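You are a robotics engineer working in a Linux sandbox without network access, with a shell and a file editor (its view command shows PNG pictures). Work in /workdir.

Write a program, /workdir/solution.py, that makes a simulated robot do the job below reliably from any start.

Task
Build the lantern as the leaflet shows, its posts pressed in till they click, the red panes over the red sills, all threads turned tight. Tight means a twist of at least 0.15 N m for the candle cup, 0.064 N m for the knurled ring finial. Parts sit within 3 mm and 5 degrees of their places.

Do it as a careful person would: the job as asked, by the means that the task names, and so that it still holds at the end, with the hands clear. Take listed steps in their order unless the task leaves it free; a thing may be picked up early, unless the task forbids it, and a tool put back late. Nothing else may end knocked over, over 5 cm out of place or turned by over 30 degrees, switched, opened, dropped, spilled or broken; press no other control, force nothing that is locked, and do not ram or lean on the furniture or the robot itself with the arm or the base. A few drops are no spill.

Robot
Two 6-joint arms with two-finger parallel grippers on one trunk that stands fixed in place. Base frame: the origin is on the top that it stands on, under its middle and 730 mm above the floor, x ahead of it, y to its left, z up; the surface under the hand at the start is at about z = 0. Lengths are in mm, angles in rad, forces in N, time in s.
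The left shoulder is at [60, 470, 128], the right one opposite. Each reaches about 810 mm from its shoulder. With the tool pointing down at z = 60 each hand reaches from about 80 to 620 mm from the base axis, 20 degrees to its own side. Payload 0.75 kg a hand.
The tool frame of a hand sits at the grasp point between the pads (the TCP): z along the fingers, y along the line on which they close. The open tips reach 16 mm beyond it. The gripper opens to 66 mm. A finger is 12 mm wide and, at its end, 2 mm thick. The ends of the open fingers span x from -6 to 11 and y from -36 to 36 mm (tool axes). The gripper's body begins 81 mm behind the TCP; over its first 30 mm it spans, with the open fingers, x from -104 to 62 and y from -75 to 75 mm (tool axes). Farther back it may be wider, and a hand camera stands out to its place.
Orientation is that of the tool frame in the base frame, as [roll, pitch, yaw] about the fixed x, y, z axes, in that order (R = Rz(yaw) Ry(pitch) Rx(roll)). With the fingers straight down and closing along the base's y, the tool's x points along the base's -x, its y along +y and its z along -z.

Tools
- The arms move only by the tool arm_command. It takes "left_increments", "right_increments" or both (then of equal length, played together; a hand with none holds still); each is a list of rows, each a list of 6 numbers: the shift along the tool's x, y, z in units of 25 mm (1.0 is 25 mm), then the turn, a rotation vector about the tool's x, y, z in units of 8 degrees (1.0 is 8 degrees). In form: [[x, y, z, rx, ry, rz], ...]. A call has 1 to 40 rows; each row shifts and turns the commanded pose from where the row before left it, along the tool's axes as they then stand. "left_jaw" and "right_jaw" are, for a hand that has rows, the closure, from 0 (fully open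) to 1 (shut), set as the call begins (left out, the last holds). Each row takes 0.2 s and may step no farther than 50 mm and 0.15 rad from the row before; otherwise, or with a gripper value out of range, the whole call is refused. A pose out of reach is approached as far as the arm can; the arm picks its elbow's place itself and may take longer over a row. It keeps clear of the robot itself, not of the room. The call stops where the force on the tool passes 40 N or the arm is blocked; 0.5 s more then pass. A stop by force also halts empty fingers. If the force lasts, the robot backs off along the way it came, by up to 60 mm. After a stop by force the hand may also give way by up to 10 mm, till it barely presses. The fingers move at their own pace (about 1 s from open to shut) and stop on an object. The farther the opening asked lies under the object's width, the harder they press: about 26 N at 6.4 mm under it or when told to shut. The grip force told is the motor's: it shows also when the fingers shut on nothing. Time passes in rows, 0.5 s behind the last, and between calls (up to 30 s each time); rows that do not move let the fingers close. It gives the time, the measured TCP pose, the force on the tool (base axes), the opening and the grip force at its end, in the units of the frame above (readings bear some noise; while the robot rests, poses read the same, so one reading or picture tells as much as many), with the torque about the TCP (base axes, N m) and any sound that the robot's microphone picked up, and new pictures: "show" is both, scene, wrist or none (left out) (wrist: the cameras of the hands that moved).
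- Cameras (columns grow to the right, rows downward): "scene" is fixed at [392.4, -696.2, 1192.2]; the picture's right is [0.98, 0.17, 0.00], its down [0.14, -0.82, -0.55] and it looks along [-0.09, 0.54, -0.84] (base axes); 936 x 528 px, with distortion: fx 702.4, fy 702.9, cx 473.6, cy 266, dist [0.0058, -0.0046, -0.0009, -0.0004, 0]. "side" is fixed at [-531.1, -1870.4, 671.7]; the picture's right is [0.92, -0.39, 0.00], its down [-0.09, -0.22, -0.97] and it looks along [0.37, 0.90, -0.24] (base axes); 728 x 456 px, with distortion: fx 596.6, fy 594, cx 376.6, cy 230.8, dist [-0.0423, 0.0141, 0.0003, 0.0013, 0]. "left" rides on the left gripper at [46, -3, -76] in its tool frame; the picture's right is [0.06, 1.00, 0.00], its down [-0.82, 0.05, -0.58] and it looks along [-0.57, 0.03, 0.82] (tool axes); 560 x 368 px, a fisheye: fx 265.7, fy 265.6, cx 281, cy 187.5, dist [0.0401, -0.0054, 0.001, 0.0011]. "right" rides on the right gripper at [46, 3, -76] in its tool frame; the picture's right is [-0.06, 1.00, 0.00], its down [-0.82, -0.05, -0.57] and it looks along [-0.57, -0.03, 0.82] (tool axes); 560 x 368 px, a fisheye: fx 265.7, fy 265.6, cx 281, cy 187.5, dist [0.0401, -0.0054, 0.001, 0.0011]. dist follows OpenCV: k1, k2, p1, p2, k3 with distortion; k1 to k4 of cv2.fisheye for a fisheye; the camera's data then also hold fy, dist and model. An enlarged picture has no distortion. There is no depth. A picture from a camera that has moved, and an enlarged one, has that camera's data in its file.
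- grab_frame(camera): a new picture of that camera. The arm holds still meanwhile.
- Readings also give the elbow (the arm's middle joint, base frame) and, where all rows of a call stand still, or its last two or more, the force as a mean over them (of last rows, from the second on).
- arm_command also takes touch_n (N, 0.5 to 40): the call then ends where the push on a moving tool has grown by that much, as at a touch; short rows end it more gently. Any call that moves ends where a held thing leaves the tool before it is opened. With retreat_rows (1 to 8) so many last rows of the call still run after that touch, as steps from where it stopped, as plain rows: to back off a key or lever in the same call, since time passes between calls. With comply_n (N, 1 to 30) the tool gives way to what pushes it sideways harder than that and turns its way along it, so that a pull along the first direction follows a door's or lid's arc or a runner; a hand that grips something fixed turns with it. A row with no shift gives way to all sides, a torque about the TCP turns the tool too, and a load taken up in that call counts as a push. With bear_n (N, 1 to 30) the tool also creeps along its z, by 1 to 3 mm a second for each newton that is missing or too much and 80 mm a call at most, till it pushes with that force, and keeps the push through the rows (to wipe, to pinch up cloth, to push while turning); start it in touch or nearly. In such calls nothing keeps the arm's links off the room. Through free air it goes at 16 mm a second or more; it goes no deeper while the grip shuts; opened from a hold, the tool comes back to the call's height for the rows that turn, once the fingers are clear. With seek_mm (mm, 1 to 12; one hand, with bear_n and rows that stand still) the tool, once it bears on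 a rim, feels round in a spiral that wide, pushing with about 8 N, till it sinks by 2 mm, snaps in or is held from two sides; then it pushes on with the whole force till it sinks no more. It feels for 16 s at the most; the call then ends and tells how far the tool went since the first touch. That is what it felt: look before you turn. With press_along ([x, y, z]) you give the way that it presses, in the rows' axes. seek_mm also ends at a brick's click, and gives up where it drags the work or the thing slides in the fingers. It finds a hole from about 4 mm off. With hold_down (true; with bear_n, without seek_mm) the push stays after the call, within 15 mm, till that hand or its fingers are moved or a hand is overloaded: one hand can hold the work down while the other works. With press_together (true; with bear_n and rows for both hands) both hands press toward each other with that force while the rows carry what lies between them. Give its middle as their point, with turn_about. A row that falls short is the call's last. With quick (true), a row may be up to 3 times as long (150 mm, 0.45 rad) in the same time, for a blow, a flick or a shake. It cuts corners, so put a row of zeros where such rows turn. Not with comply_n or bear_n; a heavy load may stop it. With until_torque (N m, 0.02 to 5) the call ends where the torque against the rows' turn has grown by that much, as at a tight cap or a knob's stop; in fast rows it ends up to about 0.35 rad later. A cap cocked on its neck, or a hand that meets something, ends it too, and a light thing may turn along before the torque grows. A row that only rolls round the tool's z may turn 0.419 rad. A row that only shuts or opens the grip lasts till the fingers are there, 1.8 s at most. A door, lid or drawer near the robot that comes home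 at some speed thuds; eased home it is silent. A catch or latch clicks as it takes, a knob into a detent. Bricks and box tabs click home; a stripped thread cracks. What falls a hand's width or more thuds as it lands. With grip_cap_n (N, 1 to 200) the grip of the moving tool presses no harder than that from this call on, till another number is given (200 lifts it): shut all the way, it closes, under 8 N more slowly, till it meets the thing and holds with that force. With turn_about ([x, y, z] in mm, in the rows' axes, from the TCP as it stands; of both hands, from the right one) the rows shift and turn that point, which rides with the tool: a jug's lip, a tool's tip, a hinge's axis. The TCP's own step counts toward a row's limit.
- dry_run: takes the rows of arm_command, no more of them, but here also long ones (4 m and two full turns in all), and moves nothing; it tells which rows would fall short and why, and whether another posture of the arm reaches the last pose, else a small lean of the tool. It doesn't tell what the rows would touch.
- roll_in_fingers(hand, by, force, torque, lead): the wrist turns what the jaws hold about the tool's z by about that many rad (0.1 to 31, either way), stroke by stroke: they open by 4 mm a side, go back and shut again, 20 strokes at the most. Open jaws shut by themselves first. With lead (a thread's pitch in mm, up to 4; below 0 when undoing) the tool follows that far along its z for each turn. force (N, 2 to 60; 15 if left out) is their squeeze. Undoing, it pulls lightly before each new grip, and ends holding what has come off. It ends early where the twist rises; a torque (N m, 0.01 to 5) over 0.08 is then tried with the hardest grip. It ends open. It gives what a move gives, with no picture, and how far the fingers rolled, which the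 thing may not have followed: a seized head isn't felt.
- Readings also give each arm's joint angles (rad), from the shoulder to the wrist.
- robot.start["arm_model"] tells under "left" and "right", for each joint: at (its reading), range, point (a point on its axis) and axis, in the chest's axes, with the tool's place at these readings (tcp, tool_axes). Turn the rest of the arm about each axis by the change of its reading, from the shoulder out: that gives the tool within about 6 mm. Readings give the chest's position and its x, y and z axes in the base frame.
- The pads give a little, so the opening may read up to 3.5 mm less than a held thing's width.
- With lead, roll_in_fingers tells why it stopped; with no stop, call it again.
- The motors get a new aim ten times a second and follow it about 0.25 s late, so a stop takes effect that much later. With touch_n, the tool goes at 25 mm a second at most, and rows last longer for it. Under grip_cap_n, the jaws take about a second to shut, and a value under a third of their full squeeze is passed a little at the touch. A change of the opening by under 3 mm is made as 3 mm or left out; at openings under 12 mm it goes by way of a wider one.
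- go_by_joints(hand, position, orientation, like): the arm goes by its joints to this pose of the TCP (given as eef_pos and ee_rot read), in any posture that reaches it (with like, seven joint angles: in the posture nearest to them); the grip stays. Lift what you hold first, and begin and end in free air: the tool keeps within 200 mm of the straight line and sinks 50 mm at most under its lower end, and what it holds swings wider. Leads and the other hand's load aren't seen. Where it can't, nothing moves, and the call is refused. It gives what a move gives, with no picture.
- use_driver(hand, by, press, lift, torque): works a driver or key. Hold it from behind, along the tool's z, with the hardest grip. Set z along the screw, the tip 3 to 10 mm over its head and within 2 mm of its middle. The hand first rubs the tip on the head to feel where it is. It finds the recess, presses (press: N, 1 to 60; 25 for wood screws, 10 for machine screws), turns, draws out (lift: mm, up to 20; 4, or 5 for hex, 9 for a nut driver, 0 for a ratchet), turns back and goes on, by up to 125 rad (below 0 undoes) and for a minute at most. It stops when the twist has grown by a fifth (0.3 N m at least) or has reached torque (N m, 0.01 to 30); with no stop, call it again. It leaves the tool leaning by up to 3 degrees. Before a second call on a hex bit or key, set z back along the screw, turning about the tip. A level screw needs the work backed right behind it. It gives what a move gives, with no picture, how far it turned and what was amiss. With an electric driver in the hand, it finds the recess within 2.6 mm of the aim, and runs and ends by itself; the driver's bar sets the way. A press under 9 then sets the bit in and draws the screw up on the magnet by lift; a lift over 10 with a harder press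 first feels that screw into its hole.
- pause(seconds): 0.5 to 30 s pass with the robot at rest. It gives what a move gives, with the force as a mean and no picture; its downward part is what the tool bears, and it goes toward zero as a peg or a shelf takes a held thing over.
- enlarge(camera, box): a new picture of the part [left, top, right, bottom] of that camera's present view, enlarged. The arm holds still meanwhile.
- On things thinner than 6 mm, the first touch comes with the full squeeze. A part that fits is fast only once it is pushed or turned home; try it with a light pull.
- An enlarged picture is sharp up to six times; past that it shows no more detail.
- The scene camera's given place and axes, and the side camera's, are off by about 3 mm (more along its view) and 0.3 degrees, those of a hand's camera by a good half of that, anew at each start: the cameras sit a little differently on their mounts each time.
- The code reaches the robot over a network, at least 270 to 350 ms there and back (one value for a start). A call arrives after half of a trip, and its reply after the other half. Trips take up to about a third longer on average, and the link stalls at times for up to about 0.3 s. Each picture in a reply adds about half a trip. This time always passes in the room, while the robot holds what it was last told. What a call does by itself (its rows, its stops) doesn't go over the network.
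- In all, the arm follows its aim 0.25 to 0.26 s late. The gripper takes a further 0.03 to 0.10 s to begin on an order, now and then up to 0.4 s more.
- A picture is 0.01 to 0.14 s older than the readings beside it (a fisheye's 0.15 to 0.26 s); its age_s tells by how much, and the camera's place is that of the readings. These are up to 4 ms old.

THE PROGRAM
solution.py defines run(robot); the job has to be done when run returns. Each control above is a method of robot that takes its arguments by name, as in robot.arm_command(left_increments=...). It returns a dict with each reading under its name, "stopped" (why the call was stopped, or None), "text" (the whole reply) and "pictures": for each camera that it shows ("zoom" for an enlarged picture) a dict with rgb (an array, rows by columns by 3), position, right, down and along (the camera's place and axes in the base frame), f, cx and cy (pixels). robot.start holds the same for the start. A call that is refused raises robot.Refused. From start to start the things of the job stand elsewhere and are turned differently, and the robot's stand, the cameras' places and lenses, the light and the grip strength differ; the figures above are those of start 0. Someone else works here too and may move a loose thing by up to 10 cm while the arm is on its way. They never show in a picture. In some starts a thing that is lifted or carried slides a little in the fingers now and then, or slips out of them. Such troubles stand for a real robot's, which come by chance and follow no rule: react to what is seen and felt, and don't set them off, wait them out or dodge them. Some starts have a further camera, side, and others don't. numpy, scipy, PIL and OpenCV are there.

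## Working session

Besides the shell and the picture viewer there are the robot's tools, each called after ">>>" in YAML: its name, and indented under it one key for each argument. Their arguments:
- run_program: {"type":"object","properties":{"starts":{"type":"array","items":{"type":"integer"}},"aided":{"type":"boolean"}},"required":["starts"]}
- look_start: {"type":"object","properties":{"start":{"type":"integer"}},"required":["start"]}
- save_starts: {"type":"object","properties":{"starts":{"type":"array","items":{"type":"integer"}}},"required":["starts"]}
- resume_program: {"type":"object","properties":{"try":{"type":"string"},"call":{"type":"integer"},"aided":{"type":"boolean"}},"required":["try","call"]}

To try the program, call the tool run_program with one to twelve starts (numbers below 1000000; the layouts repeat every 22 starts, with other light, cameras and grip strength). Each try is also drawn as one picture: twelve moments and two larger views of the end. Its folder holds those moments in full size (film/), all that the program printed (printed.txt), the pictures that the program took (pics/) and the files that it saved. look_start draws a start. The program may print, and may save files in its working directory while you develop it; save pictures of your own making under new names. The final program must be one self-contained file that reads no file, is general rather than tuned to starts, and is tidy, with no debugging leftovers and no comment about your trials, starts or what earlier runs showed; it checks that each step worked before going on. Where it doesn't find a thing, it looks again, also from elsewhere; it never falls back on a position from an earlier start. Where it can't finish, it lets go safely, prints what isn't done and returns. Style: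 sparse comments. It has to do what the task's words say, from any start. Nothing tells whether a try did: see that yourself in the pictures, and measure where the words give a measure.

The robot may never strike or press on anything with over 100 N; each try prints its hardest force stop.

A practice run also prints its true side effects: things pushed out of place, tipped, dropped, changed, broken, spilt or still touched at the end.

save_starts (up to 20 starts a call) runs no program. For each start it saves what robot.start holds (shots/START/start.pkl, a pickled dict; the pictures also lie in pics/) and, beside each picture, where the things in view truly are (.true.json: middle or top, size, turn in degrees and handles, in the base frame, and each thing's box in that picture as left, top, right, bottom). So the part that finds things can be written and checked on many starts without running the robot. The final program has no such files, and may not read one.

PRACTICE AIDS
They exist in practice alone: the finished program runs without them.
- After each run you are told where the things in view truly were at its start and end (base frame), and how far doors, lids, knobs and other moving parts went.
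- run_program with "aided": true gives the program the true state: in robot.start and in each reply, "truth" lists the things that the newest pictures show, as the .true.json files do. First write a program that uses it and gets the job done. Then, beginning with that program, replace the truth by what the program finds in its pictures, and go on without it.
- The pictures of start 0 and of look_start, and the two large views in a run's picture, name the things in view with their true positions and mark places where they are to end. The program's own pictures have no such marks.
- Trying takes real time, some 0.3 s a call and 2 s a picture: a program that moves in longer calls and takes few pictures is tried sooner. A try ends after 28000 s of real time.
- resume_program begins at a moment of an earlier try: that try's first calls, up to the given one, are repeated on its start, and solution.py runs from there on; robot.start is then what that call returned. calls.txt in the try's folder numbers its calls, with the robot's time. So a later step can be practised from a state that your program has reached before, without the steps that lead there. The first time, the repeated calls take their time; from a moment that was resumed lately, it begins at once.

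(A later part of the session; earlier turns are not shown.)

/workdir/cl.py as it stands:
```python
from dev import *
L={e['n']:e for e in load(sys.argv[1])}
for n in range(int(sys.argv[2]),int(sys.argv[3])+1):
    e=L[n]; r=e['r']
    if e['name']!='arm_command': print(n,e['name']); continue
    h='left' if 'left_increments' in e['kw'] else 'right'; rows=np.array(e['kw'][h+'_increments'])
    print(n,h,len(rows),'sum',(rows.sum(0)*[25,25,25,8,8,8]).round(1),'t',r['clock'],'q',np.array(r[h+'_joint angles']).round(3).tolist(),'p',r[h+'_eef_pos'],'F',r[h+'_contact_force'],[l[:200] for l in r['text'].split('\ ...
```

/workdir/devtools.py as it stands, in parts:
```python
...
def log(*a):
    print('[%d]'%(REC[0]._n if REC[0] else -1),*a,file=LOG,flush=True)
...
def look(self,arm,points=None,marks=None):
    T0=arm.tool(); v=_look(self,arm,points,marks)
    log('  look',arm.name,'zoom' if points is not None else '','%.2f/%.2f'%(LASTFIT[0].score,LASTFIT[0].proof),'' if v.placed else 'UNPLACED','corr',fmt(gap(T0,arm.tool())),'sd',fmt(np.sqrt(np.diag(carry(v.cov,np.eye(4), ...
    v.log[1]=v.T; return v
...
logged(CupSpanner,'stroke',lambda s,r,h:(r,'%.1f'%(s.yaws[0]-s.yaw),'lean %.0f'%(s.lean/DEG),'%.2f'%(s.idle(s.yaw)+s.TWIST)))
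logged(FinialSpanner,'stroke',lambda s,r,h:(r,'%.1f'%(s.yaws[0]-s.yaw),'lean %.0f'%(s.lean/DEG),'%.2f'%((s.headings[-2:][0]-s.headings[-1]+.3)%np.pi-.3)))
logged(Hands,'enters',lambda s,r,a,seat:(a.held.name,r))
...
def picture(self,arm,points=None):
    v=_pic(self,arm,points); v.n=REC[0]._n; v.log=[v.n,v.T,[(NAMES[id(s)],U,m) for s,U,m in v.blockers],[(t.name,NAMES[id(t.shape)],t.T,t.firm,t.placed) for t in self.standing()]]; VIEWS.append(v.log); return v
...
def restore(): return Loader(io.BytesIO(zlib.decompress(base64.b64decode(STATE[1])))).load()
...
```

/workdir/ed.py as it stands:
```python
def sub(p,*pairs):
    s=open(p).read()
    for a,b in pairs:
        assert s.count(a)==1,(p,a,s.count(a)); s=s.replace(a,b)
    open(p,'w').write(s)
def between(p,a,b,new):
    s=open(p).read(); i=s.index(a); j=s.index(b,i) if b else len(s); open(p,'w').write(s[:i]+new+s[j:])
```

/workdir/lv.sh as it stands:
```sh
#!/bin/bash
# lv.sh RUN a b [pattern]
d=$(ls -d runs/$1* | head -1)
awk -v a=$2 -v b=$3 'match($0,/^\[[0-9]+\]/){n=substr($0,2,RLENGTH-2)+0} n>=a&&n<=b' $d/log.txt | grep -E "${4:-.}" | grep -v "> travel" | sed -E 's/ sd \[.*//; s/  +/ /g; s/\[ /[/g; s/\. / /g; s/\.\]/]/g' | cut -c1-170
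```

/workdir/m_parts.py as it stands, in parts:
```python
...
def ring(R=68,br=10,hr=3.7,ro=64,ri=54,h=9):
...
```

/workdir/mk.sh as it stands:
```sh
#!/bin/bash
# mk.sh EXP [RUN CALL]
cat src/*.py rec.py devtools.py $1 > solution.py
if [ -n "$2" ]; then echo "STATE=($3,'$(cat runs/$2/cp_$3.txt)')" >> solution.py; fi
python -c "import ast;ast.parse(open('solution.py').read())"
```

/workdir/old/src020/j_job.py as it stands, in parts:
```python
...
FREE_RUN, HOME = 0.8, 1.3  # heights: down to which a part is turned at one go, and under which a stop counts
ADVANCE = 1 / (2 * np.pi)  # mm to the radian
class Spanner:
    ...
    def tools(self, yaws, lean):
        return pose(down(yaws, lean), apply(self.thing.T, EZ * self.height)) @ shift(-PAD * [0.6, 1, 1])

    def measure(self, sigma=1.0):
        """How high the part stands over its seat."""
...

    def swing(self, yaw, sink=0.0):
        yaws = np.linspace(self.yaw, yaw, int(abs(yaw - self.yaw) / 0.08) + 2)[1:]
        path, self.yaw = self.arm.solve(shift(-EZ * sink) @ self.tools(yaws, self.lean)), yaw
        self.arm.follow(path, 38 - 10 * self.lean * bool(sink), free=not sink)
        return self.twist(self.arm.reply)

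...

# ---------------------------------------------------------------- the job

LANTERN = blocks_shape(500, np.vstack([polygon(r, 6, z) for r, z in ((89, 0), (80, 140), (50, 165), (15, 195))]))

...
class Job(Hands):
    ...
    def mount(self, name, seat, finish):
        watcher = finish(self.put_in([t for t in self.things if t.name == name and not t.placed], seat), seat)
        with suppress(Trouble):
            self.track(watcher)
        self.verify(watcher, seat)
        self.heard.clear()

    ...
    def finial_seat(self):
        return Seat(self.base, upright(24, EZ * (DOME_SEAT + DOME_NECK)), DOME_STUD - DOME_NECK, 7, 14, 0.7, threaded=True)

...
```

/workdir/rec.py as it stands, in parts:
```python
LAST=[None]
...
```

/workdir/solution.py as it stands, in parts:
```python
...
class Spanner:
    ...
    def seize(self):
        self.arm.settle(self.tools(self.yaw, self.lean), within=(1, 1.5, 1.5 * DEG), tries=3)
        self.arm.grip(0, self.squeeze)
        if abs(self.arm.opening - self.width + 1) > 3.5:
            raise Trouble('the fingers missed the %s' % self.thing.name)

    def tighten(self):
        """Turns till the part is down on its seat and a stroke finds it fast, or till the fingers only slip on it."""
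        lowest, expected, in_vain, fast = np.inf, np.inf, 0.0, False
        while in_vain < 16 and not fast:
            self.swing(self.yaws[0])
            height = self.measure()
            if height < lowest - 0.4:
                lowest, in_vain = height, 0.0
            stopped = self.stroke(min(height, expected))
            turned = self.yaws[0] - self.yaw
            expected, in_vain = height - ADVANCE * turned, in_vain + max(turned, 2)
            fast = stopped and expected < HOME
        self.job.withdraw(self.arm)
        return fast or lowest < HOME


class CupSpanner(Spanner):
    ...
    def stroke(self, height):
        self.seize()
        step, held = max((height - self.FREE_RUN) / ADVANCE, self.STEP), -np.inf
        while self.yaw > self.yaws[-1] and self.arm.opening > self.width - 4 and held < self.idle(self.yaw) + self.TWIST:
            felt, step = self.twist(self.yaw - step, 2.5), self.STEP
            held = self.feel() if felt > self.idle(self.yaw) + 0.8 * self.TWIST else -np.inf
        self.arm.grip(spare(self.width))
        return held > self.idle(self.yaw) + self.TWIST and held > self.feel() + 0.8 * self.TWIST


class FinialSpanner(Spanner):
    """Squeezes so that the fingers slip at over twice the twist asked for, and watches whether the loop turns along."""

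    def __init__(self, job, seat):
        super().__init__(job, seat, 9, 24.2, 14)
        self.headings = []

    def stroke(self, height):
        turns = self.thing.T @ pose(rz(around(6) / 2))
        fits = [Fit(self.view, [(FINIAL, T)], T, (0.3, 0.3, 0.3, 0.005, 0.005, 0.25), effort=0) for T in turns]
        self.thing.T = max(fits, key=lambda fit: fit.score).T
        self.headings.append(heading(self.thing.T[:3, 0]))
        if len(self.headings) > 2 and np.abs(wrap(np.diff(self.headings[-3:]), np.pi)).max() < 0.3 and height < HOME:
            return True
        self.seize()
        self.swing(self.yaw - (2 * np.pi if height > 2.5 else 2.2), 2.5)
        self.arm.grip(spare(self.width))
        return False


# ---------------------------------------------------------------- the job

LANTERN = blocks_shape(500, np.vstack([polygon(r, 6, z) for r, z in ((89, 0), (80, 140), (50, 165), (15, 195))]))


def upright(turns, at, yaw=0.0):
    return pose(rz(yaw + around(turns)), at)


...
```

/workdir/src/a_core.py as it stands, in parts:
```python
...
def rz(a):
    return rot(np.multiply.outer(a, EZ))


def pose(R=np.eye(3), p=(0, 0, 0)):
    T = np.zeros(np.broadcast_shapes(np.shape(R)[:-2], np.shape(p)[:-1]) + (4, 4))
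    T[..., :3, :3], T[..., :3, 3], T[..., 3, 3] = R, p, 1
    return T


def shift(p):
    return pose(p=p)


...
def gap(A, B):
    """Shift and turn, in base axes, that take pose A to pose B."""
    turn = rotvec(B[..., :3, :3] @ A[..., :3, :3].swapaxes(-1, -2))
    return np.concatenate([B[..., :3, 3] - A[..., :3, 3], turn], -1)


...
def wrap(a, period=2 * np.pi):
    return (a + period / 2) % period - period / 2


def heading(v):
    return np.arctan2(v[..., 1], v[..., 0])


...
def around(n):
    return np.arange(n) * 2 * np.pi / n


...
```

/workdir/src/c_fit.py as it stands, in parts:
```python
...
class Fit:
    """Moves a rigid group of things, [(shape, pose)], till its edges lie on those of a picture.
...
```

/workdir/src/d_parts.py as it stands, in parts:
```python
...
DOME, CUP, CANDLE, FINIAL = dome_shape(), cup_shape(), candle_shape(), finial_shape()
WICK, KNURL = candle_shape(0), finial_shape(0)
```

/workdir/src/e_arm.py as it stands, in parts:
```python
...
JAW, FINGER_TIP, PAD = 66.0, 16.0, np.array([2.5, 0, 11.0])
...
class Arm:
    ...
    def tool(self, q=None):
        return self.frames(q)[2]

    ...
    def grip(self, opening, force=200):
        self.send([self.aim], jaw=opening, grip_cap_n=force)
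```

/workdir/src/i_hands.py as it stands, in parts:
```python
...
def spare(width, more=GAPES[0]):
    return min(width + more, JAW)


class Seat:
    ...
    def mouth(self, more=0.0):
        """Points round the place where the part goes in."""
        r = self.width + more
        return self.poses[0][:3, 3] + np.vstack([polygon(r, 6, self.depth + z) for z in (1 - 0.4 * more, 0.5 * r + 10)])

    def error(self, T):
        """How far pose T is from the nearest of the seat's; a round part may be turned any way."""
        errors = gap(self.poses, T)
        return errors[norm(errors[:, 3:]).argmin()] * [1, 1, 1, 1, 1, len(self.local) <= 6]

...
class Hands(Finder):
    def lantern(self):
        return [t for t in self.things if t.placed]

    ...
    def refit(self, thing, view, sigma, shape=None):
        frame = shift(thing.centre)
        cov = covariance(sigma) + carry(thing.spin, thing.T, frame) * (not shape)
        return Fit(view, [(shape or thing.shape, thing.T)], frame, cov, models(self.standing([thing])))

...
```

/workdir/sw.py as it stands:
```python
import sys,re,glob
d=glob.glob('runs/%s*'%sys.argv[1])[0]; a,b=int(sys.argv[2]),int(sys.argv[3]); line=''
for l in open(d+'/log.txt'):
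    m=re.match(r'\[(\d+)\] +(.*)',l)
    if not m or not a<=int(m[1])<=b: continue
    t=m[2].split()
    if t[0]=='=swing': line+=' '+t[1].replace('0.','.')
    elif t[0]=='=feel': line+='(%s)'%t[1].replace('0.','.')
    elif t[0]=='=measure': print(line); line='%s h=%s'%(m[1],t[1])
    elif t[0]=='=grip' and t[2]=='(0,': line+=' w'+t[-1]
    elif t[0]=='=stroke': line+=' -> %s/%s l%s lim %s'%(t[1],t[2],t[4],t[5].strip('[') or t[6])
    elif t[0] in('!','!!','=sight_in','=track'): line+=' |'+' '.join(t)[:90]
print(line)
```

```bash
cd /workdir && for s in 55 59 60 61 63 64 67 69 72 73; do a=$(grep "STEP 16" runs/020_start$s/log.txt | sed -E 's/^\[([0-9]+)\].*/\1/'); echo "== $s $a"; python sw.py 020_start$s $a 9999 | tail -5 | cut -c1-260; done; cat runs/021_start60/printed.txt | head -40
```

```text
== 55 734
842 h=2.48 w23.1 .14 -> False/2.6 l30 lim 0.26 -.11
847 h=2.05 w23.1 .12 -> False/2.6 l30 lim 0.26 -.03
852 h=1.73 w23.6 .12 -> False/2.6 l30 lim 0.26 -.08
860 h=1.36 w23.3 .13 -> False/2.6 l30 lim 0.26 -.08
867 h=0.51 w23.1 .08 .14 .09 .07 .07 .08 .04 .06 .10 .19(.13) .27(.19)(.02) -> True/1.5 l30 lim 0.14 |=track [-4.4 1.6 -0. 0. 0. -2.5] |=sight_in finial True [-0.1 0.2 0.3 0.4 0.3 -0. ]
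== 59 730
852 h=2.22 w22.7 .19 -> False/2.4 l40 lim 0.28 -.16
857 h=1.79 w23.0 .19 -> False/2.4 l40 lim 0.28 -.15
865 h=1.49 w23.0 .14 -> False/2.4 l40 lim 0.28 -.14
871 h=1.16 w23.0 .15 .15 .22 .15 .15 -> False/2.4 l40 lim 0.28 -.14
880 h=0.51 w22.9 .09 .13 .12 .13 .06 .07 .07 .00 .01 .09 .15 .26(.20) .23(.21) .34(.30)(-.08) -> True/2.0 l40 lim 0.24 |=track [ 2. -5.2 0. 0. 0. -2.8] |=sight_in finial True [ 0.1 0.2 0.2 0.3 -0. -0. ]
== 60 674
790 h=2.51 w24.5 .05 -> False/2.9 l10 lim 0.17 -.04
795 h=2.03 w24.6 .04 -> False/2.9 l10 lim 0.17 -.04
800 h=1.47 w23.3 .08 -> False/2.9 l10 lim 0.17 -.01
805 h=0.97 w23.5 .05 .00 .03 .05 .04 .03 .08 .07 .04 .05 -.04 .05 .06 .06 .07 -> False/2.9 l10 lim 0.17 -.00
824 h=0.76 w23.6 .05 .04 .06 .07 .10 .13(.12) .13(.14)(.02) -> True/1.0 l10 lim 0.13 |=track [ 0.6 1.3 0. 0. 0. -1.4] |=sight_in finial True [-0.1 0. 0.4 -0. 0.5 -0. ]
== 61 757
862 h=2.17 w22.7 .09 -> False/2.4 l30 lim 0.23 -.11
870 h=1.98 w23.2 .12 -> False/2.4 l30 lim 0.23 -.12
876 h=1.79 w23.5 .11 -> False/2.4 l30 lim 0.23 -.10
881 h=1.07 w23.2 .13 .08 .10 .12 .10 -.00 -> False/2.4 l30 lim 0.23 -.14
892 h=0.74 w23.2 .15 .09 .09 .15 .09 .06 .02 .07 .06 .04 .17(.16)(-.02) -> True/1.5 l30 lim 0.15 |=track [ 1.7 -1.9 0. 0. 0. -1.1] |=sight_in finial True [-0. 0.2 -0.3 0.5 0. 0. ]
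== 63 693
803 h=2.38 w23.2 .11 -> False/2.4 l30 lim 0.23 -.07
809 h=2.15 w23.2 .11 -> False/2.4 l30 lim 0.23 -.11
814 h=1.90 w23.2 .13 -> False/2.4 l30 lim 0.23 -.14
819 h=0.83 w23.2 .10 .14 .10 .13 .08 .09 .11 .02 .03 .08 .04 .06 .08 -.04 .10 .08 .11 -> False/2.4 l30 lim 0.23 -.10
840 h=0.59 w23.2 .11 .12 .10 .06 .08 .10 .10 .04 .00 .06 .09 .14 .19(.13) .31(.27)(.03) -> True/2.0 l30 lim 0.21 |=track [ 3.3 -2.2 0. 0. 0. -3.2] |=sight_in finial True [-0.1 0.1 -0.3 0.1 -0.1 0. ]
== 64 762
867 h=1.95 w23.8 .10 -> False/2.5 l40 lim 0.24 -.10
872 h=1.64 w23.4 .13 -> False/2.5 l40 lim 0.24 -.11
877 h=1.24 w22.8 .15 -> False/2.5 l40 lim 0.24 -.11
883 h=0.95 w23.4 .13 .13 .13 .13 .14 .06 .04 .04 .06 .02 .05 .06 .12 .09 .09 .18 .23(.18) .20 -> False/2.5 l40 lim 0.24 -.12
908 h=0.38 w23.8 .12 .23(.21) .20 .24(.22) .23(.19) .24(.17) .16(.13) .11 .17(.11) .19(.17) .25(.21)(-.00) -> True/1.5 l40 lim 0.18 |=track [-0.1 -2.2 0. 0. 0. -3.5] |=sight_in finial True [0.1 0.3 0.1 0.6 0.1 0. ]
== 67 695
824 h=1.93 w23.7 .17 -> False/2.2 l40 lim 0.26 -.16
829 h=1.69 w23.4 .13 -> False/2.2 l40 lim 0.26 -.13
834 h=1.38 w23.1 .17 -> False/2.2 l40 lim 0.26 -.12
839 h=1.21 w23.4 .10 .11 .14 .15 .19 .17 .06 -> False/2.2 l40 lim 0.26 -.14
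850 h=0.76 w23.4 .04 .19 .20 .22(.19) .14 .12 .03 -.00 .19(.16) .26(.26)(-.04) -> True/1.4 l40 lim 0.21 |=track [ 2.1 1.5 0. 0. 0. -0.3] |=sight_in finial True [ 0.1 0.4 0. 0.8 0.3 -0. ]
== 69 697
821 h=2.13 w23.8 .18 -> False/2.2 l40 lim 0.23 -.14
826 h=1.87 w23.8 .15 -> False/2.2 l40 lim 0.23 -.16
832 h=1.55 w23.4 .12 -> False/2.2 l40 lim 0.23 -.15
837 h=1.24 w23.0 .25(.22) -> False/2.2 l40 lim 0.23 -.16
845 h=0.71 w23.0 .25(.21) .36(.29)(.09) -> True/0.3 l40 lim 0.24 |=track [-2. 8.6 0. 0. 0. -5.5] |=sight_in finial True [-0.1 -0.2 0.1 -0.5 -0.4 0. ]
== 72 940
1059 h=2.30 w23.7 .21 -> False/2.6 l40 lim 0.27 -.12
1066 h=2.06 w23.4 .21 -> False/2.6 l40 lim 0.27 -.14
1071 h=1.57 w23.1 .20 -> False/2.6 l40 lim 0.27 -.15
1076 h=1.16 w23.7 .14 .11 .17 .14 -> False/2.6 l40 lim 0.27 -.11
1087 h=0.67 w23.7 .13 .17 .11 .11 .11 .06 .10 .12 .08 .13 .16 .17 .22(.19) .14 .26(.19) .34(.29)(.05) -> True/2.2 l40 lim 0.26 |=track [ 1.2 0.4 0. 0. 0. -0.1] |=sight_in finial True [-0. 0.2 0. 0.5 0. -0. ]
== 73 746
881 h=1.94 w23.2 .17 -> False/2.5 l40 lim 0.27 -.16
886 h=1.66 w23.6 .18 -> False/2.5 l40 lim 0.27 -.12
894 h=1.24 w23.9 .17 -> False/2.5 l40 lim 0.27 -.15
900 h=0.77 w23.6 .14 .11 .14 .12 .12 .12 .07 .06 .01 .06 .07 .12 .12 .13 .06 .14 .14 .14 -> False/2.5 l40 lim 0.27 -.12
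922 h=0.15 w23.2 .22 .23 .26(.18) .32(.26)(-.01) -> True/0.6 l40 lim 0.25 |=track [ 4.3 -2.6 0. 0. 0. -5.1] |=sight_in finial True [-0.2 0. 0. 0.1 0.5 0. ]
lean 10.0
ANGLE 97.5 h 0.85 [0.55 0.6  0.61 0.61 0.76 0.77] [('n dome', -153.0, [340.0, 82.0, 185.0])]
sq 4 by 1.2 w25.3 g2.7 .02 .03 .07 .06 .04 .08 .04 .02 (0.00) (0.02)
ANGLE 99.1 h 0.91 [0.53 0.56 0.56 0.63 0.8  0.81] [('n dome', -153.0, [340.0, 82.0, 185.0])]
sq 6 by 1.2 w24.2 g7.5 .10 .05 .09 .12 .14 .05 .01 .05 (0.03) (0.00)
ANGLE 98.6 h 0.73 [0.55 0.59 0.59 0.6  0.76 0.78] [('n dome', -153.0, [339.0, 82.0, 185.0])]
sq 9 by 1.2 w24.8 g7.6 .08 .01 .15 .13 .18 .12 .06 .07 (0.06) (-0.00)
ANGLE 93.9 h 0.83 [0.58 0.6  0.6  0.75 0.77 0.78] [('n dome', -153.0, [340.0, 83.0, 185.0])]
sq 12 by 1.2 w24.7 g11.1 .16 .06 .12 .14 .19 .11 .10 .10 (0.08) (-0.01)
ANGLE 92.5 h 0.54 [0.46 0.51 0.51 0.6  0.62 0.63] [('n dome', -153.0, [340.0, 83.0, 185.0])]
sq 20 by -2.0 w22.7 g18.6 -.15 -.12 -.10 -.05 -.02 -.01 -.01 -.03 -.07 -.05 -.05 -.05 -.02 -.00 (-0.02) (0.01)
ANGLE 24.0 h 0.41 [0.53 0.54 0.55 0.62 0.68 0.72] [('n dome', -148.0, [340.0, 82.0, 185.0])]
sq 9 by 2.7 w23.0 g8.2 .00 -.04 .01 -.03 .04 .05 .02 .03 .03 .01 .04 .12 .12 .13 .11 .15 .08 .10 .09 (0.09) (-0.01)
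ANGLE 91.7 h 0.44 [0.55 0.58 0.58 0.6  0.77 0.78] [('n dome', -154.0, [340.0, 82.0, 185.0])]
```

```bash
cd /workdir && python - <<'E'
from ed import *
between('src/j_job.py','class FinialSpanner','\n\n# ---------------------------------------------------------------- the job','''class FinialSpanner(Spanner):
    """Squeezes so that the fingers slip at over twice the twist asked for, and watches whether the loop turns along.

    The last strokes are short, since a long slip would work the dome out of the ring."""

    STEP, FREE_RUN = 0.42, 1.2

    def __init__(self, job, seat):
        super().__init__(job, seat, 9, 24.2, 11)
        self.due, self.slips = None, 0

    def loop_heading(self):
        turns = self.thing.T @ pose(rz(around(6) / 2))
        fits = [Fit(self.view, [(FINIAL, T)], T, (0.3, 0.3, 0.3, 0.005, 0.005, 0.25), effort=0) for T in turns]
        self.thing.T = max(fits, key=lambda fit: fit.score).T
        return heading(self.thing.T[:3, 0])

    def stroke(self, height):
        seen = self.loop_heading()
        self.slips = self.slips + 1 if self.due is not None and abs(wrap(seen - self.due, np.pi)) > self.STEP / 2 else 0
        if self.slips > 1 and height < HOME:
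            return True
        self.seize()
        self.swing(self.yaw - (self.STEP if self.slips else self.free_turn(height)), 2.5)
        self.arm.grip(spare(self.width))
        self.due = seen + self.yaw - self.yaws[0]
        return False
''')
sub('src/j_job.py',("in_vain + max(turned, 2)","in_vain + max(turned, 1)"),
("step, held = max((height - self.FREE_RUN) / ADVANCE, self.STEP), -np.inf","step, held = self.free_turn(height), -np.inf"),
("    def swing(self, yaw, sink=0.0):","    def free_turn(self, height):\n        return max((height - self.FREE_RUN) / ADVANCE, self.STEP)\n\n    def swing(self, yaw, sink=0.0):"))
sub('devtools.py',("'%.2f'%((s.headings[-2:][0]-s.headings[-1]+.3)%np.pi-.3)))","'%d'%s.slips))\n_lh=FinialSpanner.loop_heading\ndef loop_heading(s):\n    QUIET.append(1); r=_lh(s); QUIET.pop(); log('  =lag','%.2f'%wrap(r-(r if s.due is None else s.due),np.pi)); return r\nFinialSpanner.loop_heading=loop_heading"))
sub('sw.py',("    elif t[0]=='=feel'","    elif t[0]=='=lag': line+=' lag'+t[1]\n    elif t[0]=='=feel'"))
E
cat > exp15.py <<'E'

LIMIT=3000
def tr():
    return [(t['name'][-4:],t.get('yaw'),t.get('centre'),t.get('tilt')) for t in (LAST[0].get('truth') or []) if 'finial' in t['name'] or 'dome' in t['name']]
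def zoomed(sp):
    job=sp.job; view=job.look(sp.arm,sp.seat.mouth(25),job.lantern())
    k=job.refit(sp.thing,view,[.7,.7,1,.01,.01,.01],KNURL); return '%.2f(%.2f)'%(sp.seat.error(k.T)[2],k.score)
_st=FinialSpanner.stroke
def stroke(sp,h):
    t=tr(); z=zoomed(sp) if h<2.6 else ''
    r=_st(sp,h); print('h %.2f'%h,z,'turn %.2f'%(sp.yaws[0]-sp.yaw),sp.slips,t if h<1.3 else '')
    if r:
        for sq,by in [(11,.42)]*5+[(14,.42)]*2+[(20,.42)]*2+[(11,1.0),(11,2.2),(14,2.2)]:
            sp.squeeze=sq; a=sp.loop_heading(); sp.seize(); out=[]; p0=sp.arm.tool()@shift(PAD)
            for y in np.linspace(sp.yaw,sp.yaw-by,int(by/.2)+1 if by>.5 else 2)[1:]:
                sp.swing(y,2.5); rp=sp.arm.reply; n=sp.arm.name
                out.append('%.2f%s'%((rp[n+'_torque']+np.cross((sp.arm.tool()[:3,3]-sp.thing.centre)/1000,rp[n+'_contact_force']))[2],gap(sp.tools(y,sp.lean)@shift(PAD),sp.arm.tool()@shift(PAD))[:3].round().astype(int).tolist()))
                if by>.5: sp.job.picture(sp.arm); out.append(str([t[1:] for t in tr() if t[0]=='dome']))
            sp.job.picture(sp.arm); t=tr()
            sp.arm.grip(spare(sp.width)); sp.swing(sp.yaws[0]); print('  sq',sq,'by',by,' '.join(out).replace(', ',',').replace('.0,',','),t); h=sp.measure()
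            print('     h %.2f'%h,'moved %.2f'%wrap(a-sp.loop_heading(),np.pi),tr())
    return r
FinialSpanner.stroke=stroke
def body(robot):
    j=restore(); j.mount('finial',j.finial_seat(),j.screw_down)
E
export OMP_NUM_THREADS=1 OPENBLAS_NUM_THREADS=1; ./mk.sh exp15.py 020_start58 677 && python -c "import solution"
```

```text
(no output)
```

>>> resume_program:
  try: "020_start58"
  call: 677
  aided: true

```text
start 58: the program ran to its end; ended at 2165 s after 221 calls; force stops 0; side effects: none; picture: runs/023_start58/film.png
truly, at the start (base frame, mm): red glass pane middle [251.0, -193.0, 60.0], turned -93.0 degrees; brass flower panel middle [247.0, -283.0, 60.0], turned -93.0 degrees; red glass pane middle [326.0, -197.0, 60.0], turned -93.0 degrees; brass flower panel middle [322.0, -287.0, 60.0], turned -93.0 degrees; red glass pane middle [401.0, -200.0, 60.0], turned -93.0 degrees; brass flower panel middle [397.0, -290.0, 60.0], turned -93.0 degrees; pillar candle middle [177.0, -339.0, 33.0], turned -163.0 degrees; crown ring middle [438.0, 176.0, 15.0], turned -93.0 degrees; lantern dome middle [479.0, 387.0, 57.0], turned 107.0 degrees; fluted post middle [244.0, 172.0, 73.0], turned -93.0 degrees; fluted post middle [247.0, 232.0, 73.0], turned -93.0 degrees; fluted post middle [250.0, 292.0, 73.0], turned -93.0 degrees; fluted post middle [309.0, 169.0, 73.0], turned -93.0 degrees; fluted post middle [312.0, 229.0, 73.0], turned -93.0 degrees; fluted post middle [315.0, 289.0, 73.0], turned -93.0 degrees; candle cup middle [186.0, 306.0, 15.0], turned -167.0 degrees
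truly, at the end (base frame, mm): brass flower panel middle [325.0, 61.0, 85.0], turned -153.0 degrees; red glass pane middle [292.0, 13.0, 85.0], turned -94.0 degrees; brass flower panel middle [410.0, 5.0, 85.0], turned -94.0 degrees; red glass pane middle [377.0, -44.0, 85.0], turned -154.0 degrees; brass flower panel middle [319.0, -41.0, 85.0], turned -34.0 degrees; crown ring middle [352.0, 9.0, 141.0], turned 26.0 degrees; lantern dome middle [352.0, 9.0, 185.0], turned 84.0 degrees; fluted post middle [290.0, -22.0, 82.0], turned 148.0 degrees; fluted post middle [356.0, 76.0, 82.0], turned 148.0 degrees; fluted post middle [295.0, 46.0, 82.0], turned 25.0 degrees; fluted post middle [412.0, 38.0, 82.0], turned -154.0 degrees; fluted post middle [347.0, -60.0, 82.0], turned -33.0 degrees; fluted post middle [408.0, -29.0, 82.0], turned -33.0 degrees; knurled ring finial middle [352.0, 9.0, 245.0], turned -126.0 degrees; lantern foot middle [351.0, 8.0, 22.0], turned -94.0 degrees; lantern board middle [352.0, 2.0, 15.0], turned -93.0 degrees
h 6.58  turn 2.20 0 
h 6.23  turn 2.20 0 
h 5.99  turn 2.20 0 
h 5.66  turn 2.20 0 
h 5.24  turn 2.20 0 
h 4.89  turn 2.20 0 
h 4.67  turn 2.20 0 
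h 4.32  turn 2.20 0 
h 4.04  turn 2.20 0 
h 3.68  turn 2.20 0 
h 3.32  turn 2.20 0 
h 2.97  turn 2.20 0 
h 2.69  turn 2.20 0 
h 2.34 1.92(0.81) turn 2.20 0 
h 1.99 1.59(0.86) turn 2.20 0 
h 1.62 1.15(0.87) turn 2.20 0 
h 1.17 0.80(0.85) turn 0.42 0 [('dome', 85.0, [351.0, 9.0, 185.0], 0), ('nial', 11.0, [351.0, 9.0, 245.0], 0)]
h 0.97 0.84(0.82) turn 0.42 0 [('dome', 85.0, [351.0, 9.0, 185.0], 0), ('nial', -11.0, [351.0, 9.0, 245.0], 0)]
h 0.90 0.74(0.83) turn 0.42 0 [('dome', 85.0, [351.0, 9.0, 185.0], 0), ('nial', -35.0, [351.0, 9.0, 245.0], 0)]
h 0.64 0.55(0.85) turn 0.42 0 [('dome', 85.0, [351.0, 9.0, 185.0], 0), ('nial', -60.0, [351.0, 9.0, 245.0], 0)]
h 0.57 0.38(0.82) turn 0.42 0 [('dome', 85.0, [351.0, 9.0, 185.0], 0), ('nial', -85.0, [351.0, 9.0, 245.0], 0)]
h 0.60 0.47(0.81) turn 0.42 0 [('dome', 85.0, [351.0, 9.0, 185.0], 0), ('nial', -108.0, [351.0, 9.0, 245.0], 0)]
h 0.68 0.45(0.79) turn 0.42 1 [('dome', 84.0, [351.0, 9.0, 185.0], 0), ('nial', -114.0, [351.0, 9.0, 245.0], 0)]
h 0.68 0.53(0.80) turn 0.00 2 [('dome', 84.0, [352.0, 9.0, 185.0], 0), ('nial', -118.0, [352.0, 9.0, 245.0], 0)]
  sq 11 by 0.42 0.11[-1,2,1] [('dome', 84.0, [352.0, 9.0, 185.0], 0), ('nial', -126.0, [352.0, 9.0, 245.0], 0)]
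     h 0.78 moved 0.14 [('dome', 84.0, [352.0, 9.0, 185.0], 0), ('nial', -126.0, [352.0, 9.0, 245.0], 0)]
  sq 11 by 0.42 0.14[0,0,5] [('dome', 84.0, [352.0, 11.0, 189.0], 3), ('nial', -126.0, [353.0, 15.0, 249.0], 3)]
     h 0.80 moved -0.03 [('dome', 85.0, [352.0, 9.0, 185.0], 0), ('nial', -125.0, [352.0, 9.0, 245.0], 0)]
  sq 11 by 0.42 0.08[-2,1,0] [('dome', 83.0, [351.0, 9.0, 186.0], 0), ('nial', -127.0, [352.0, 9.0, 246.0], 0)]
     h 0.90 moved -0.07 [('dome', 84.0, [351.0, 9.0, 185.0], 0), ('nial', -127.0, [351.0, 9.0, 245.0], 0)]
  sq 11 by 0.42 0.12[0,0,4] [('dome', 84.0, [352.0, 11.0, 188.0], 3), ('nial', -126.0, [353.0, 14.0, 248.0], 3)]
                       ~~~~~~~~~~^^
  File "solution.py", line 2169, in g
    r=f(self,*a,**k); log('  ='+name,*show(self,r,*a)); return r
  File "solution.py", line 1657, in measure
    raise Trouble('the %s is not where it was' % self.thing.name)
<run_path>.Trouble: the finial is not where it was
```

```bash
cd /workdir && export OMP_NUM_THREADS=1 OPENBLAS_NUM_THREADS=1; cat aims.py | head -30; python sw.py 023_start58 690 999 | cut -c1-200; python cl.py 023_start58 850 898 | cut -c1-170
```

```text
from dev import *
def aims(run):
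    L=load(run); s=start_of(int(run.split('start')[1])); s={**L[0]['r'],'pictures':{c:pic(L[0],c) for c in L[0]['r']['pictures']}}
    arms={h:Arm(Fake(s),h) for h in ('left','right')}; A={h:a.chain.fk(a.q) for h,a in arms.items()}; out={}
    for e in L[1:]:
        if e['name']!='arm_command': continue
        h='left' if 'left_increments' in e['kw'] else 'right'
        for r in e['kw'][h+'_increments']: A[h]=A[h]@pose(rot(np.array(r[3:])*8*DEG),np.array(r[:3])*25)
        arms[h].read(e['r']); out[e['n']]=(h,arms[h].chain.ik(A[h]),arms[h].q,e['r'],e['kw'])
    return out,arms
if __name__=='__main__':
  import re
  for run in sys.argv[1:]:
    O,_=aims(run); s=''
    for m in re.finditer(r'\[(\d+)\]   =turn',open(rundir(run)+'/log.txt').read()):
        h,a,q,r,_=O[int(m[1])]; s+='%s:%.0f/%.2f/%.1f  '%(m[1],(a-q)[5]*1000,r[h+'_torque'][2],r[h+'_grasp_force'])
    print(s)

714 h=6.48 -.07
717 h=6.58 lag0.00 w23.4 .13 -> False/2.2 l40 lim 0 -.13
724 h=6.34 lag-0.00 w23.6 .15 -> False/2.2 l40 lim 0 -.07
732 h=6.12 lag-0.08 w23.6 .18 -> False/2.2 l40 lim 0 -.11
738 h=5.66 lag-0.10 w23.8 .15 -> False/2.2 l40 lim 0 -.10
743 h=5.24 lag-0.03 w23.8 .01 -> False/2.2 l40 lim 0 -.13
748 h=5.04 lag0.03 w23.2 .18 -> False/2.2 l40 lim 0 -.17
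753 h=4.67 lag0.01 w23.2 .18 -> False/2.2 l40 lim 0 -.11
758 h=4.45 lag0.01 w23.6 .18 -> False/2.2 l40 lim 0 -.15
763 h=4.04 lag-0.05 w23.8 .17 -> False/2.2 l40 lim 0 -.11
768 h=3.68 lag-0.04 w23.8 .19 -> False/2.2 l40 lim 0 -.11
776 h=3.32 lag0.01 w23.6 .13 -> False/2.2 l40 lim 0 -.11
784 h=3.04 lag0.07 w23.0 .16 -> False/2.2 l40 lim 0 -.13
792 h=2.78 lag0.06 w23.6 .17 -> False/2.2 l40 lim 0 -.17
799 h=2.34 lag-0.06 w23.8 .21 -> False/2.2 l40 lim 0 -.08
808 h=2.04 lag-0.02 w23.8 .10 -> False/2.2 l40 lim 0 -.11
816 h=1.62 lag0.12 w23.0 .14 -> False/2.2 l40 lim 0 -.14
824 h=1.17 lag-0.04 w24.4 .11 -> False/0.4 l40 lim 0 -.15
833 h=0.97 lag0.01 w23.8 .09 -> False/0.4 l40 lim 0 -.13
840 h=0.90 lag0.04 w23.2 .13 -> False/0.4 l40 lim 0 -.13
846 h=0.64 lag-0.03 w23.8 .13 -> False/0.4 l40 lim 0 -.11
852 h=0.67 lag-0.04 w23.2 .12 -> False/0.4 l40 lim 0 -.14
858 h=0.75 lag0.02 w23.8 .13 -> False/0.4 l40 lim 0 -.12
866 h=0.75 lag0.31 w23.6 .13 -> False/0.4 l40 lim 1 -.14
873 h=0.84 lag0.36 -> True/0.0 l40 lim 2 lag0.36 w23.6 .11 -.08
880 h=0.78 lag0.23 lag0.23 w23.4 .14 -.14
886 h=0.80 lag0.25 lag0.28 w23.2 .08 -.14
892 h=0.90 lag0.34 lag0.83 w23.2 .12 -.10 |! trouble in tighten the finial is not where it was |! trouble in screw_down the finial is not where it was |! trouble in mount the finial is not where it wa
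850 right 3 sum [0. 0. 0. 0. 0. 0.] t 2079.3 q [0.878, 0.333, 0.0, 1.223, 0.51, 1.072, -0.953] p [346.5, 9.6, 244.5] F [1.1, 0.4, -1.5] []
851 right 7 sum [ 12.2  -7.3  17.9 -16.5   1.  -16.9] t 2081.5 q [0.815, 0.548, 0.0, 0.881, 0.637, 1.454, -1.281] p [351.2, 11.1, 240.5] F [-5.8, -5.4, -3.8] []
852 grab_frame
853 enlarge
854 right 3 sum [0. 0. 0. 0. 0. 0.] t 2085.8 q [0.815, 0.555, 0.0, 0.873, 0.641, 1.463, -1.288] p [351.2, 11.4, 240.6] F [-1.9, -2.9, -0.2] []
855 right 8 sum [-13.7   8.5 -16.2  16.7  -0.   16.5] t 2088.2 q [0.876, 0.339, 0.0, 1.218, 0.511, 1.079, -0.965] p [347.8, 9.2, 243.5] F [4.5, 2.8, -0.1] []
856 right 3 sum [0. 0. 0. 0. 0. 0.] t 2089.9 q [0.876, 0.337, 0.0, 1.218, 0.513, 1.079, -0.965] p [347.4, 9.5, 243.8] F [3.3, 2.4, 0.6] []
857 right 7 sum [ 11.9  -7.3  18.  -16.6   0.8 -16.9] t 2092.1 q [0.817, 0.546, 0.0, 0.887, 0.635, 1.45, -1.29] p [350.2, 11.3, 240.4] F [-6.4, -6.1, -3.6] []
858 grab_frame
859 enlarge
860 right 5 sum [-5.   0.6 -9.   1.2 -0.2 -0.2] t 2095.8 q [0.817, 0.546, 0.0, 0.876, 0.634, 1.457, -1.283] p [350.7, 11.0, 243.4] F [-3.9, -2.9, -3.1] []
861 right 6 sum [ 1.7  1.7  4.8 -0.4  0.2  0.1] t 2097.9 q [0.817, 0.546, 0.0, 0.887, 0.634, 1.449, -1.286] p [351.0, 11.5, 239.2] F [3.7, 3.8, 2.3] []
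862 right 3 sum [0. 0. 0. 0. 0. 0.] t 2100.4 q [0.817, 0.546, 0.0, 0.887, 0.634, 1.449, -1.286] p [351.0, 11.5, 239.2] F [2.3, 1.3, 0.6] []
863 right 7 sum [ -8.9   4.8 -11.3  16.   -0.1  17. ] t 2103.2 q [0.876, 0.342, 0.0, 1.22, 0.515, 1.072, -0.967] p [347.5, 10.8, 242.1] F [4.0, 5.6, -0.2] []
864 right 3 sum [0. 0. 0. 0. 0. 0.] t 2104.8 q [0.878, 0.34, 0.0, 1.22, 0.51, 1.072, -0.955] p [348.0, 10.3, 241.7] F [2.5, 1.8, -0.8] []
865 right 7 sum [ 12.5  -7.5  18.7 -16.6   0.9 -16.8] t 2107.1 q [0.813, 0.553, 0.0, 0.88, 0.639, 1.456, -1.292] p [352.2, 11.1, 238.6] F [-6.1, -6.0, -2.8] []
866 grab_frame
867 enlarge
868 right 6 sum [ -8.5   3.3 -10.7   0.7   0.1  -0.5] t 2111.0 q [0.813, 0.553, 0.0, 0.873, 0.637, 1.464, -1.285] p [351.3, 10.4, 240.0] F [-1.7, -3.0, -2.8] []
869 right 3 sum [0. 0. 0. 0. 0. 0.] t 2113.7 q [0.813, 0.553, 0.0, 0.867, 0.634, 1.468, -1.279] p [351.6, 10.1, 241.0] F [-0.2, -0.5, 0.8] []
870 right 8 sum [-6.3  5.6 -8.1 16.2 -0.1 17.5] t 2116.2 q [0.874, 0.337, 0.0, 1.22, 0.511, 1.077, -0.96] p [348.1, 9.0, 243.9] F [4.9, 5.4, 1.0] []
871 right 3 sum [0. 0. 0. 0. 0. 0.] t 2117.9 q [0.876, 0.335, 0.0, 1.22, 0.506, 1.077, -0.946] p [347.9, 8.7, 244.1] F [2.7, 3.5, -0.5] []
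872 right 7 sum [ 11.9  -7.2  18.5 -16.6   0.9 -16.8] t 2120.1 q [0.813, 0.546, 0.0, 0.883, 0.637, 1.456, -1.283] p [350.7, 10.0, 240.4] F [-6.1, -6.0, -2.1] []
873 grab_frame
874 enlarge
875 right 3 sum [0. 0. 0. 0. 0. 0.] t 2124.6 q [0.812, 0.55, 0.0, 0.88, 0.642, 1.459, -1.288] p [351.6, 9.7, 241.0] F [-6.0, -6.1, -0.2] []
876 right 8 sum [-13.2   8.1 -17.1  17.   -0.1  16.8] t 2127.1 q [0.874, 0.337, 0.0, 1.22, 0.508, 1.077, -0.951] p [348.3, 8.9, 243.9] F [4.4, 5.5, 0.3] []
877 grab_frame
878 right 3 sum [0. 0. 0. 0. 0. 0.] t 2129.3 q [0.876, 0.33, 0.0, 1.227, 0.506, 1.072, -0.949] p [347.6, 7.7, 245.5] F [1.0, 0.7, -0.9] []
879 right 7 sum [ 11.9  -7.3  18.6 -16.6   0.8 -16.8] t 2131.5 q [0.812, 0.543, 0.0, 0.892, 0.637, 1.45, -1.279] p [352.0, 9.3, 240.4] F [-4.4, -5.8, -3.2] []
880 grab_frame
881 right 3 sum [0. 0. 0. 0. 0. 0.] t 2135.1 q [0.81, 0.543, 0.0, 0.89, 0.639, 1.452, -1.292] p [352.5, 9.1, 240.7] F [-5.5, -5.4, -0.8] []
882 right 8 sum [-14.1   8.  -16.   16.7  -0.1  16.3] t 2138.1 q [0.871, 0.332, 0.0, 1.218, 0.51, 1.077, -0.96] p [349.9, 7.4, 247.5] F [3.0, 1.2, 2.4] []
883 grab_frame
884 right 3 sum [0. 0. 0. 0. 0. 0.] t 2140.2 q [0.874, 0.332, 0.0, 1.218, 0.508, 1.077, -0.958] p [348.6, 8.2, 247.1] F [3.5, 3.2, 0.8] []
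885 right 7 sum [ 12.1  -7.2  18.6 -16.6   0.8 -16.9] t 2142.4 q [0.813, 0.548, 0.0, 0.887, 0.639, 1.449, -1.286] p [352.3, 10.7, 239.7] F [-6.2, -5.6, -2.9] []
886 grab_frame
887 right 3 sum [0. 0. 0. 0. 0. 0.] t 2146.5 q [0.812, 0.555, 0.0, 0.878, 0.649, 1.452, -1.297] p [352.3, 12.1, 240.1] F [0.2, -1.4, 5.1] []
888 right 8 sum [-13.9   8.6 -17.1  16.8   0.   16.6] t 2149.0 q [0.873, 0.339, 0.0, 1.222, 0.517, 1.075, -0.969] p [348.1, 9.1, 242.6] F [5.2, 6.1, 0.8] []
889 grab_frame
890 right 3 sum [0. 0. 0. 0. 0. 0.] t 2151.1 q [0.874, 0.335, 0.0, 1.222, 0.506, 1.075, -0.956] p [348.1, 8.4, 243.5] F [3.3, 2.7, 0.0] []
891 right 7 sum [ 12.   -7.1  18.4 -16.6   0.8 -16.9] t 2153.3 q [0.812, 0.539, 0.0, 0.899, 0.639, 1.442, -1.295] p [352.0, 9.7, 240.2] F [-5.8, -6.5, -3.7] []
892 grab_frame
893 right 3 sum [0. 0. 0. 0. 0. 0.] t 2157.0 q [0.812, 0.552, 0.0, 0.876, 0.641, 1.459, -1.295] p [352.1, 10.5, 240.9] F [-6.2, -6.5, -0.1] []
894 right 8 sum [-13.7   8.4 -16.7  16.6   0.   16.9] t 2160.0 q [0.871, 0.332, 0.0, 1.218, 0.504, 1.079, -0.958] p [350.0, 6.8, 246.6] F [2.6, -0.3, 1.4] []
895 grab_frame
896 right 3 sum [0. 0. 0. 0. 0. 0.] t 2162.2 q [0.871, 0.332, 0.0, 1.22, 0.51, 1.075, -0.956] p [349.7, 7.7, 246.7] F [4.8, 4.0, 1.9] []
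897 right 7 sum [ 12.3  -7.1  18.5 -16.6   0.9 -16.9] t 2164.4 q [0.812, 0.545, 0.0, 0.885, 0.637, 1.456, -1.29] p [351.8, 9.3, 240.8] F [-5.7, -5.8, -3.4] []
898 grab_frame
```

```bash
cd /workdir && export OMP_NUM_THREADS=1 OPENBLAS_NUM_THREADS=1; ./lv.sh 023_start58 866 899 "look|fit" ; python runv.py 023_start58 "[873,886,892,898]" "cols=2,w=640"
```

```text
[866] look right 0.74/0.66 corr [-0 0.1 0.7 -0.1 -0.1 0 ]
[866] fit KNURL score 0.77/0.59 n 57 x [-0 -0.3 0 -0.2 -0.1 -0 ]
[867] look right zoom 0.80/0.66 corr [-0.2 0.5 -0.7 0.2 -0 0.2]
[867] fit KNURL score 0.79/0.66 n 108 x [0.1 -0.2 -0.3 -0.1 -0.1 0 ]
[873] look right 0.76/0.66 corr [0.4 -0.3 1 -0.1 -0 -0.1]
[873] fit KNURL score 0.73/0.55 n 58 x [0 -0.3 0.1 -0.1 -0 -0 ]
[874] look right zoom 0.78/0.66 corr [-0.1 0.5 -0.7 0.2 0 0.3]
[874] fit KNURL score 0.80/0.71 n 111 x [-0 -0.1 -0.3 -0.2 -0.1 -0 ]
[880] look right 0.71/0.62 corr [-0.6 -0.6 0.3 -0.2 0 -0.1]
[880] fit KNURL score 0.69/0.46 n 57 x [-0.2 -0.2 -0 0.1 -0.1 -0 ]
[886] look right 0.78/0.69 corr [0.2 -0.3 0.1 -0 0.1 -0.1]
[886] fit KNURL score 0.72/0.47 n 57 x [0 -0 0.1 -0.1 -0.1 -0 ]
[892] look right 0.77/0.67 corr [0.3 0.6 -0.2 0 -0.1 -0 ]
[892] fit KNURL score 0.70/0.49 n 53 x [-0.1 0.2 -0.2 -0 0 -0 ]
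[898] look right 0.74/0.65 corr [-0.2 -0.6 0.1 -0.1 0 -0.1]
[898] fit KNURL score 0.40/0.28 n 57 x [-0.1 0 0.4 -0.2 0 -0 ]
```

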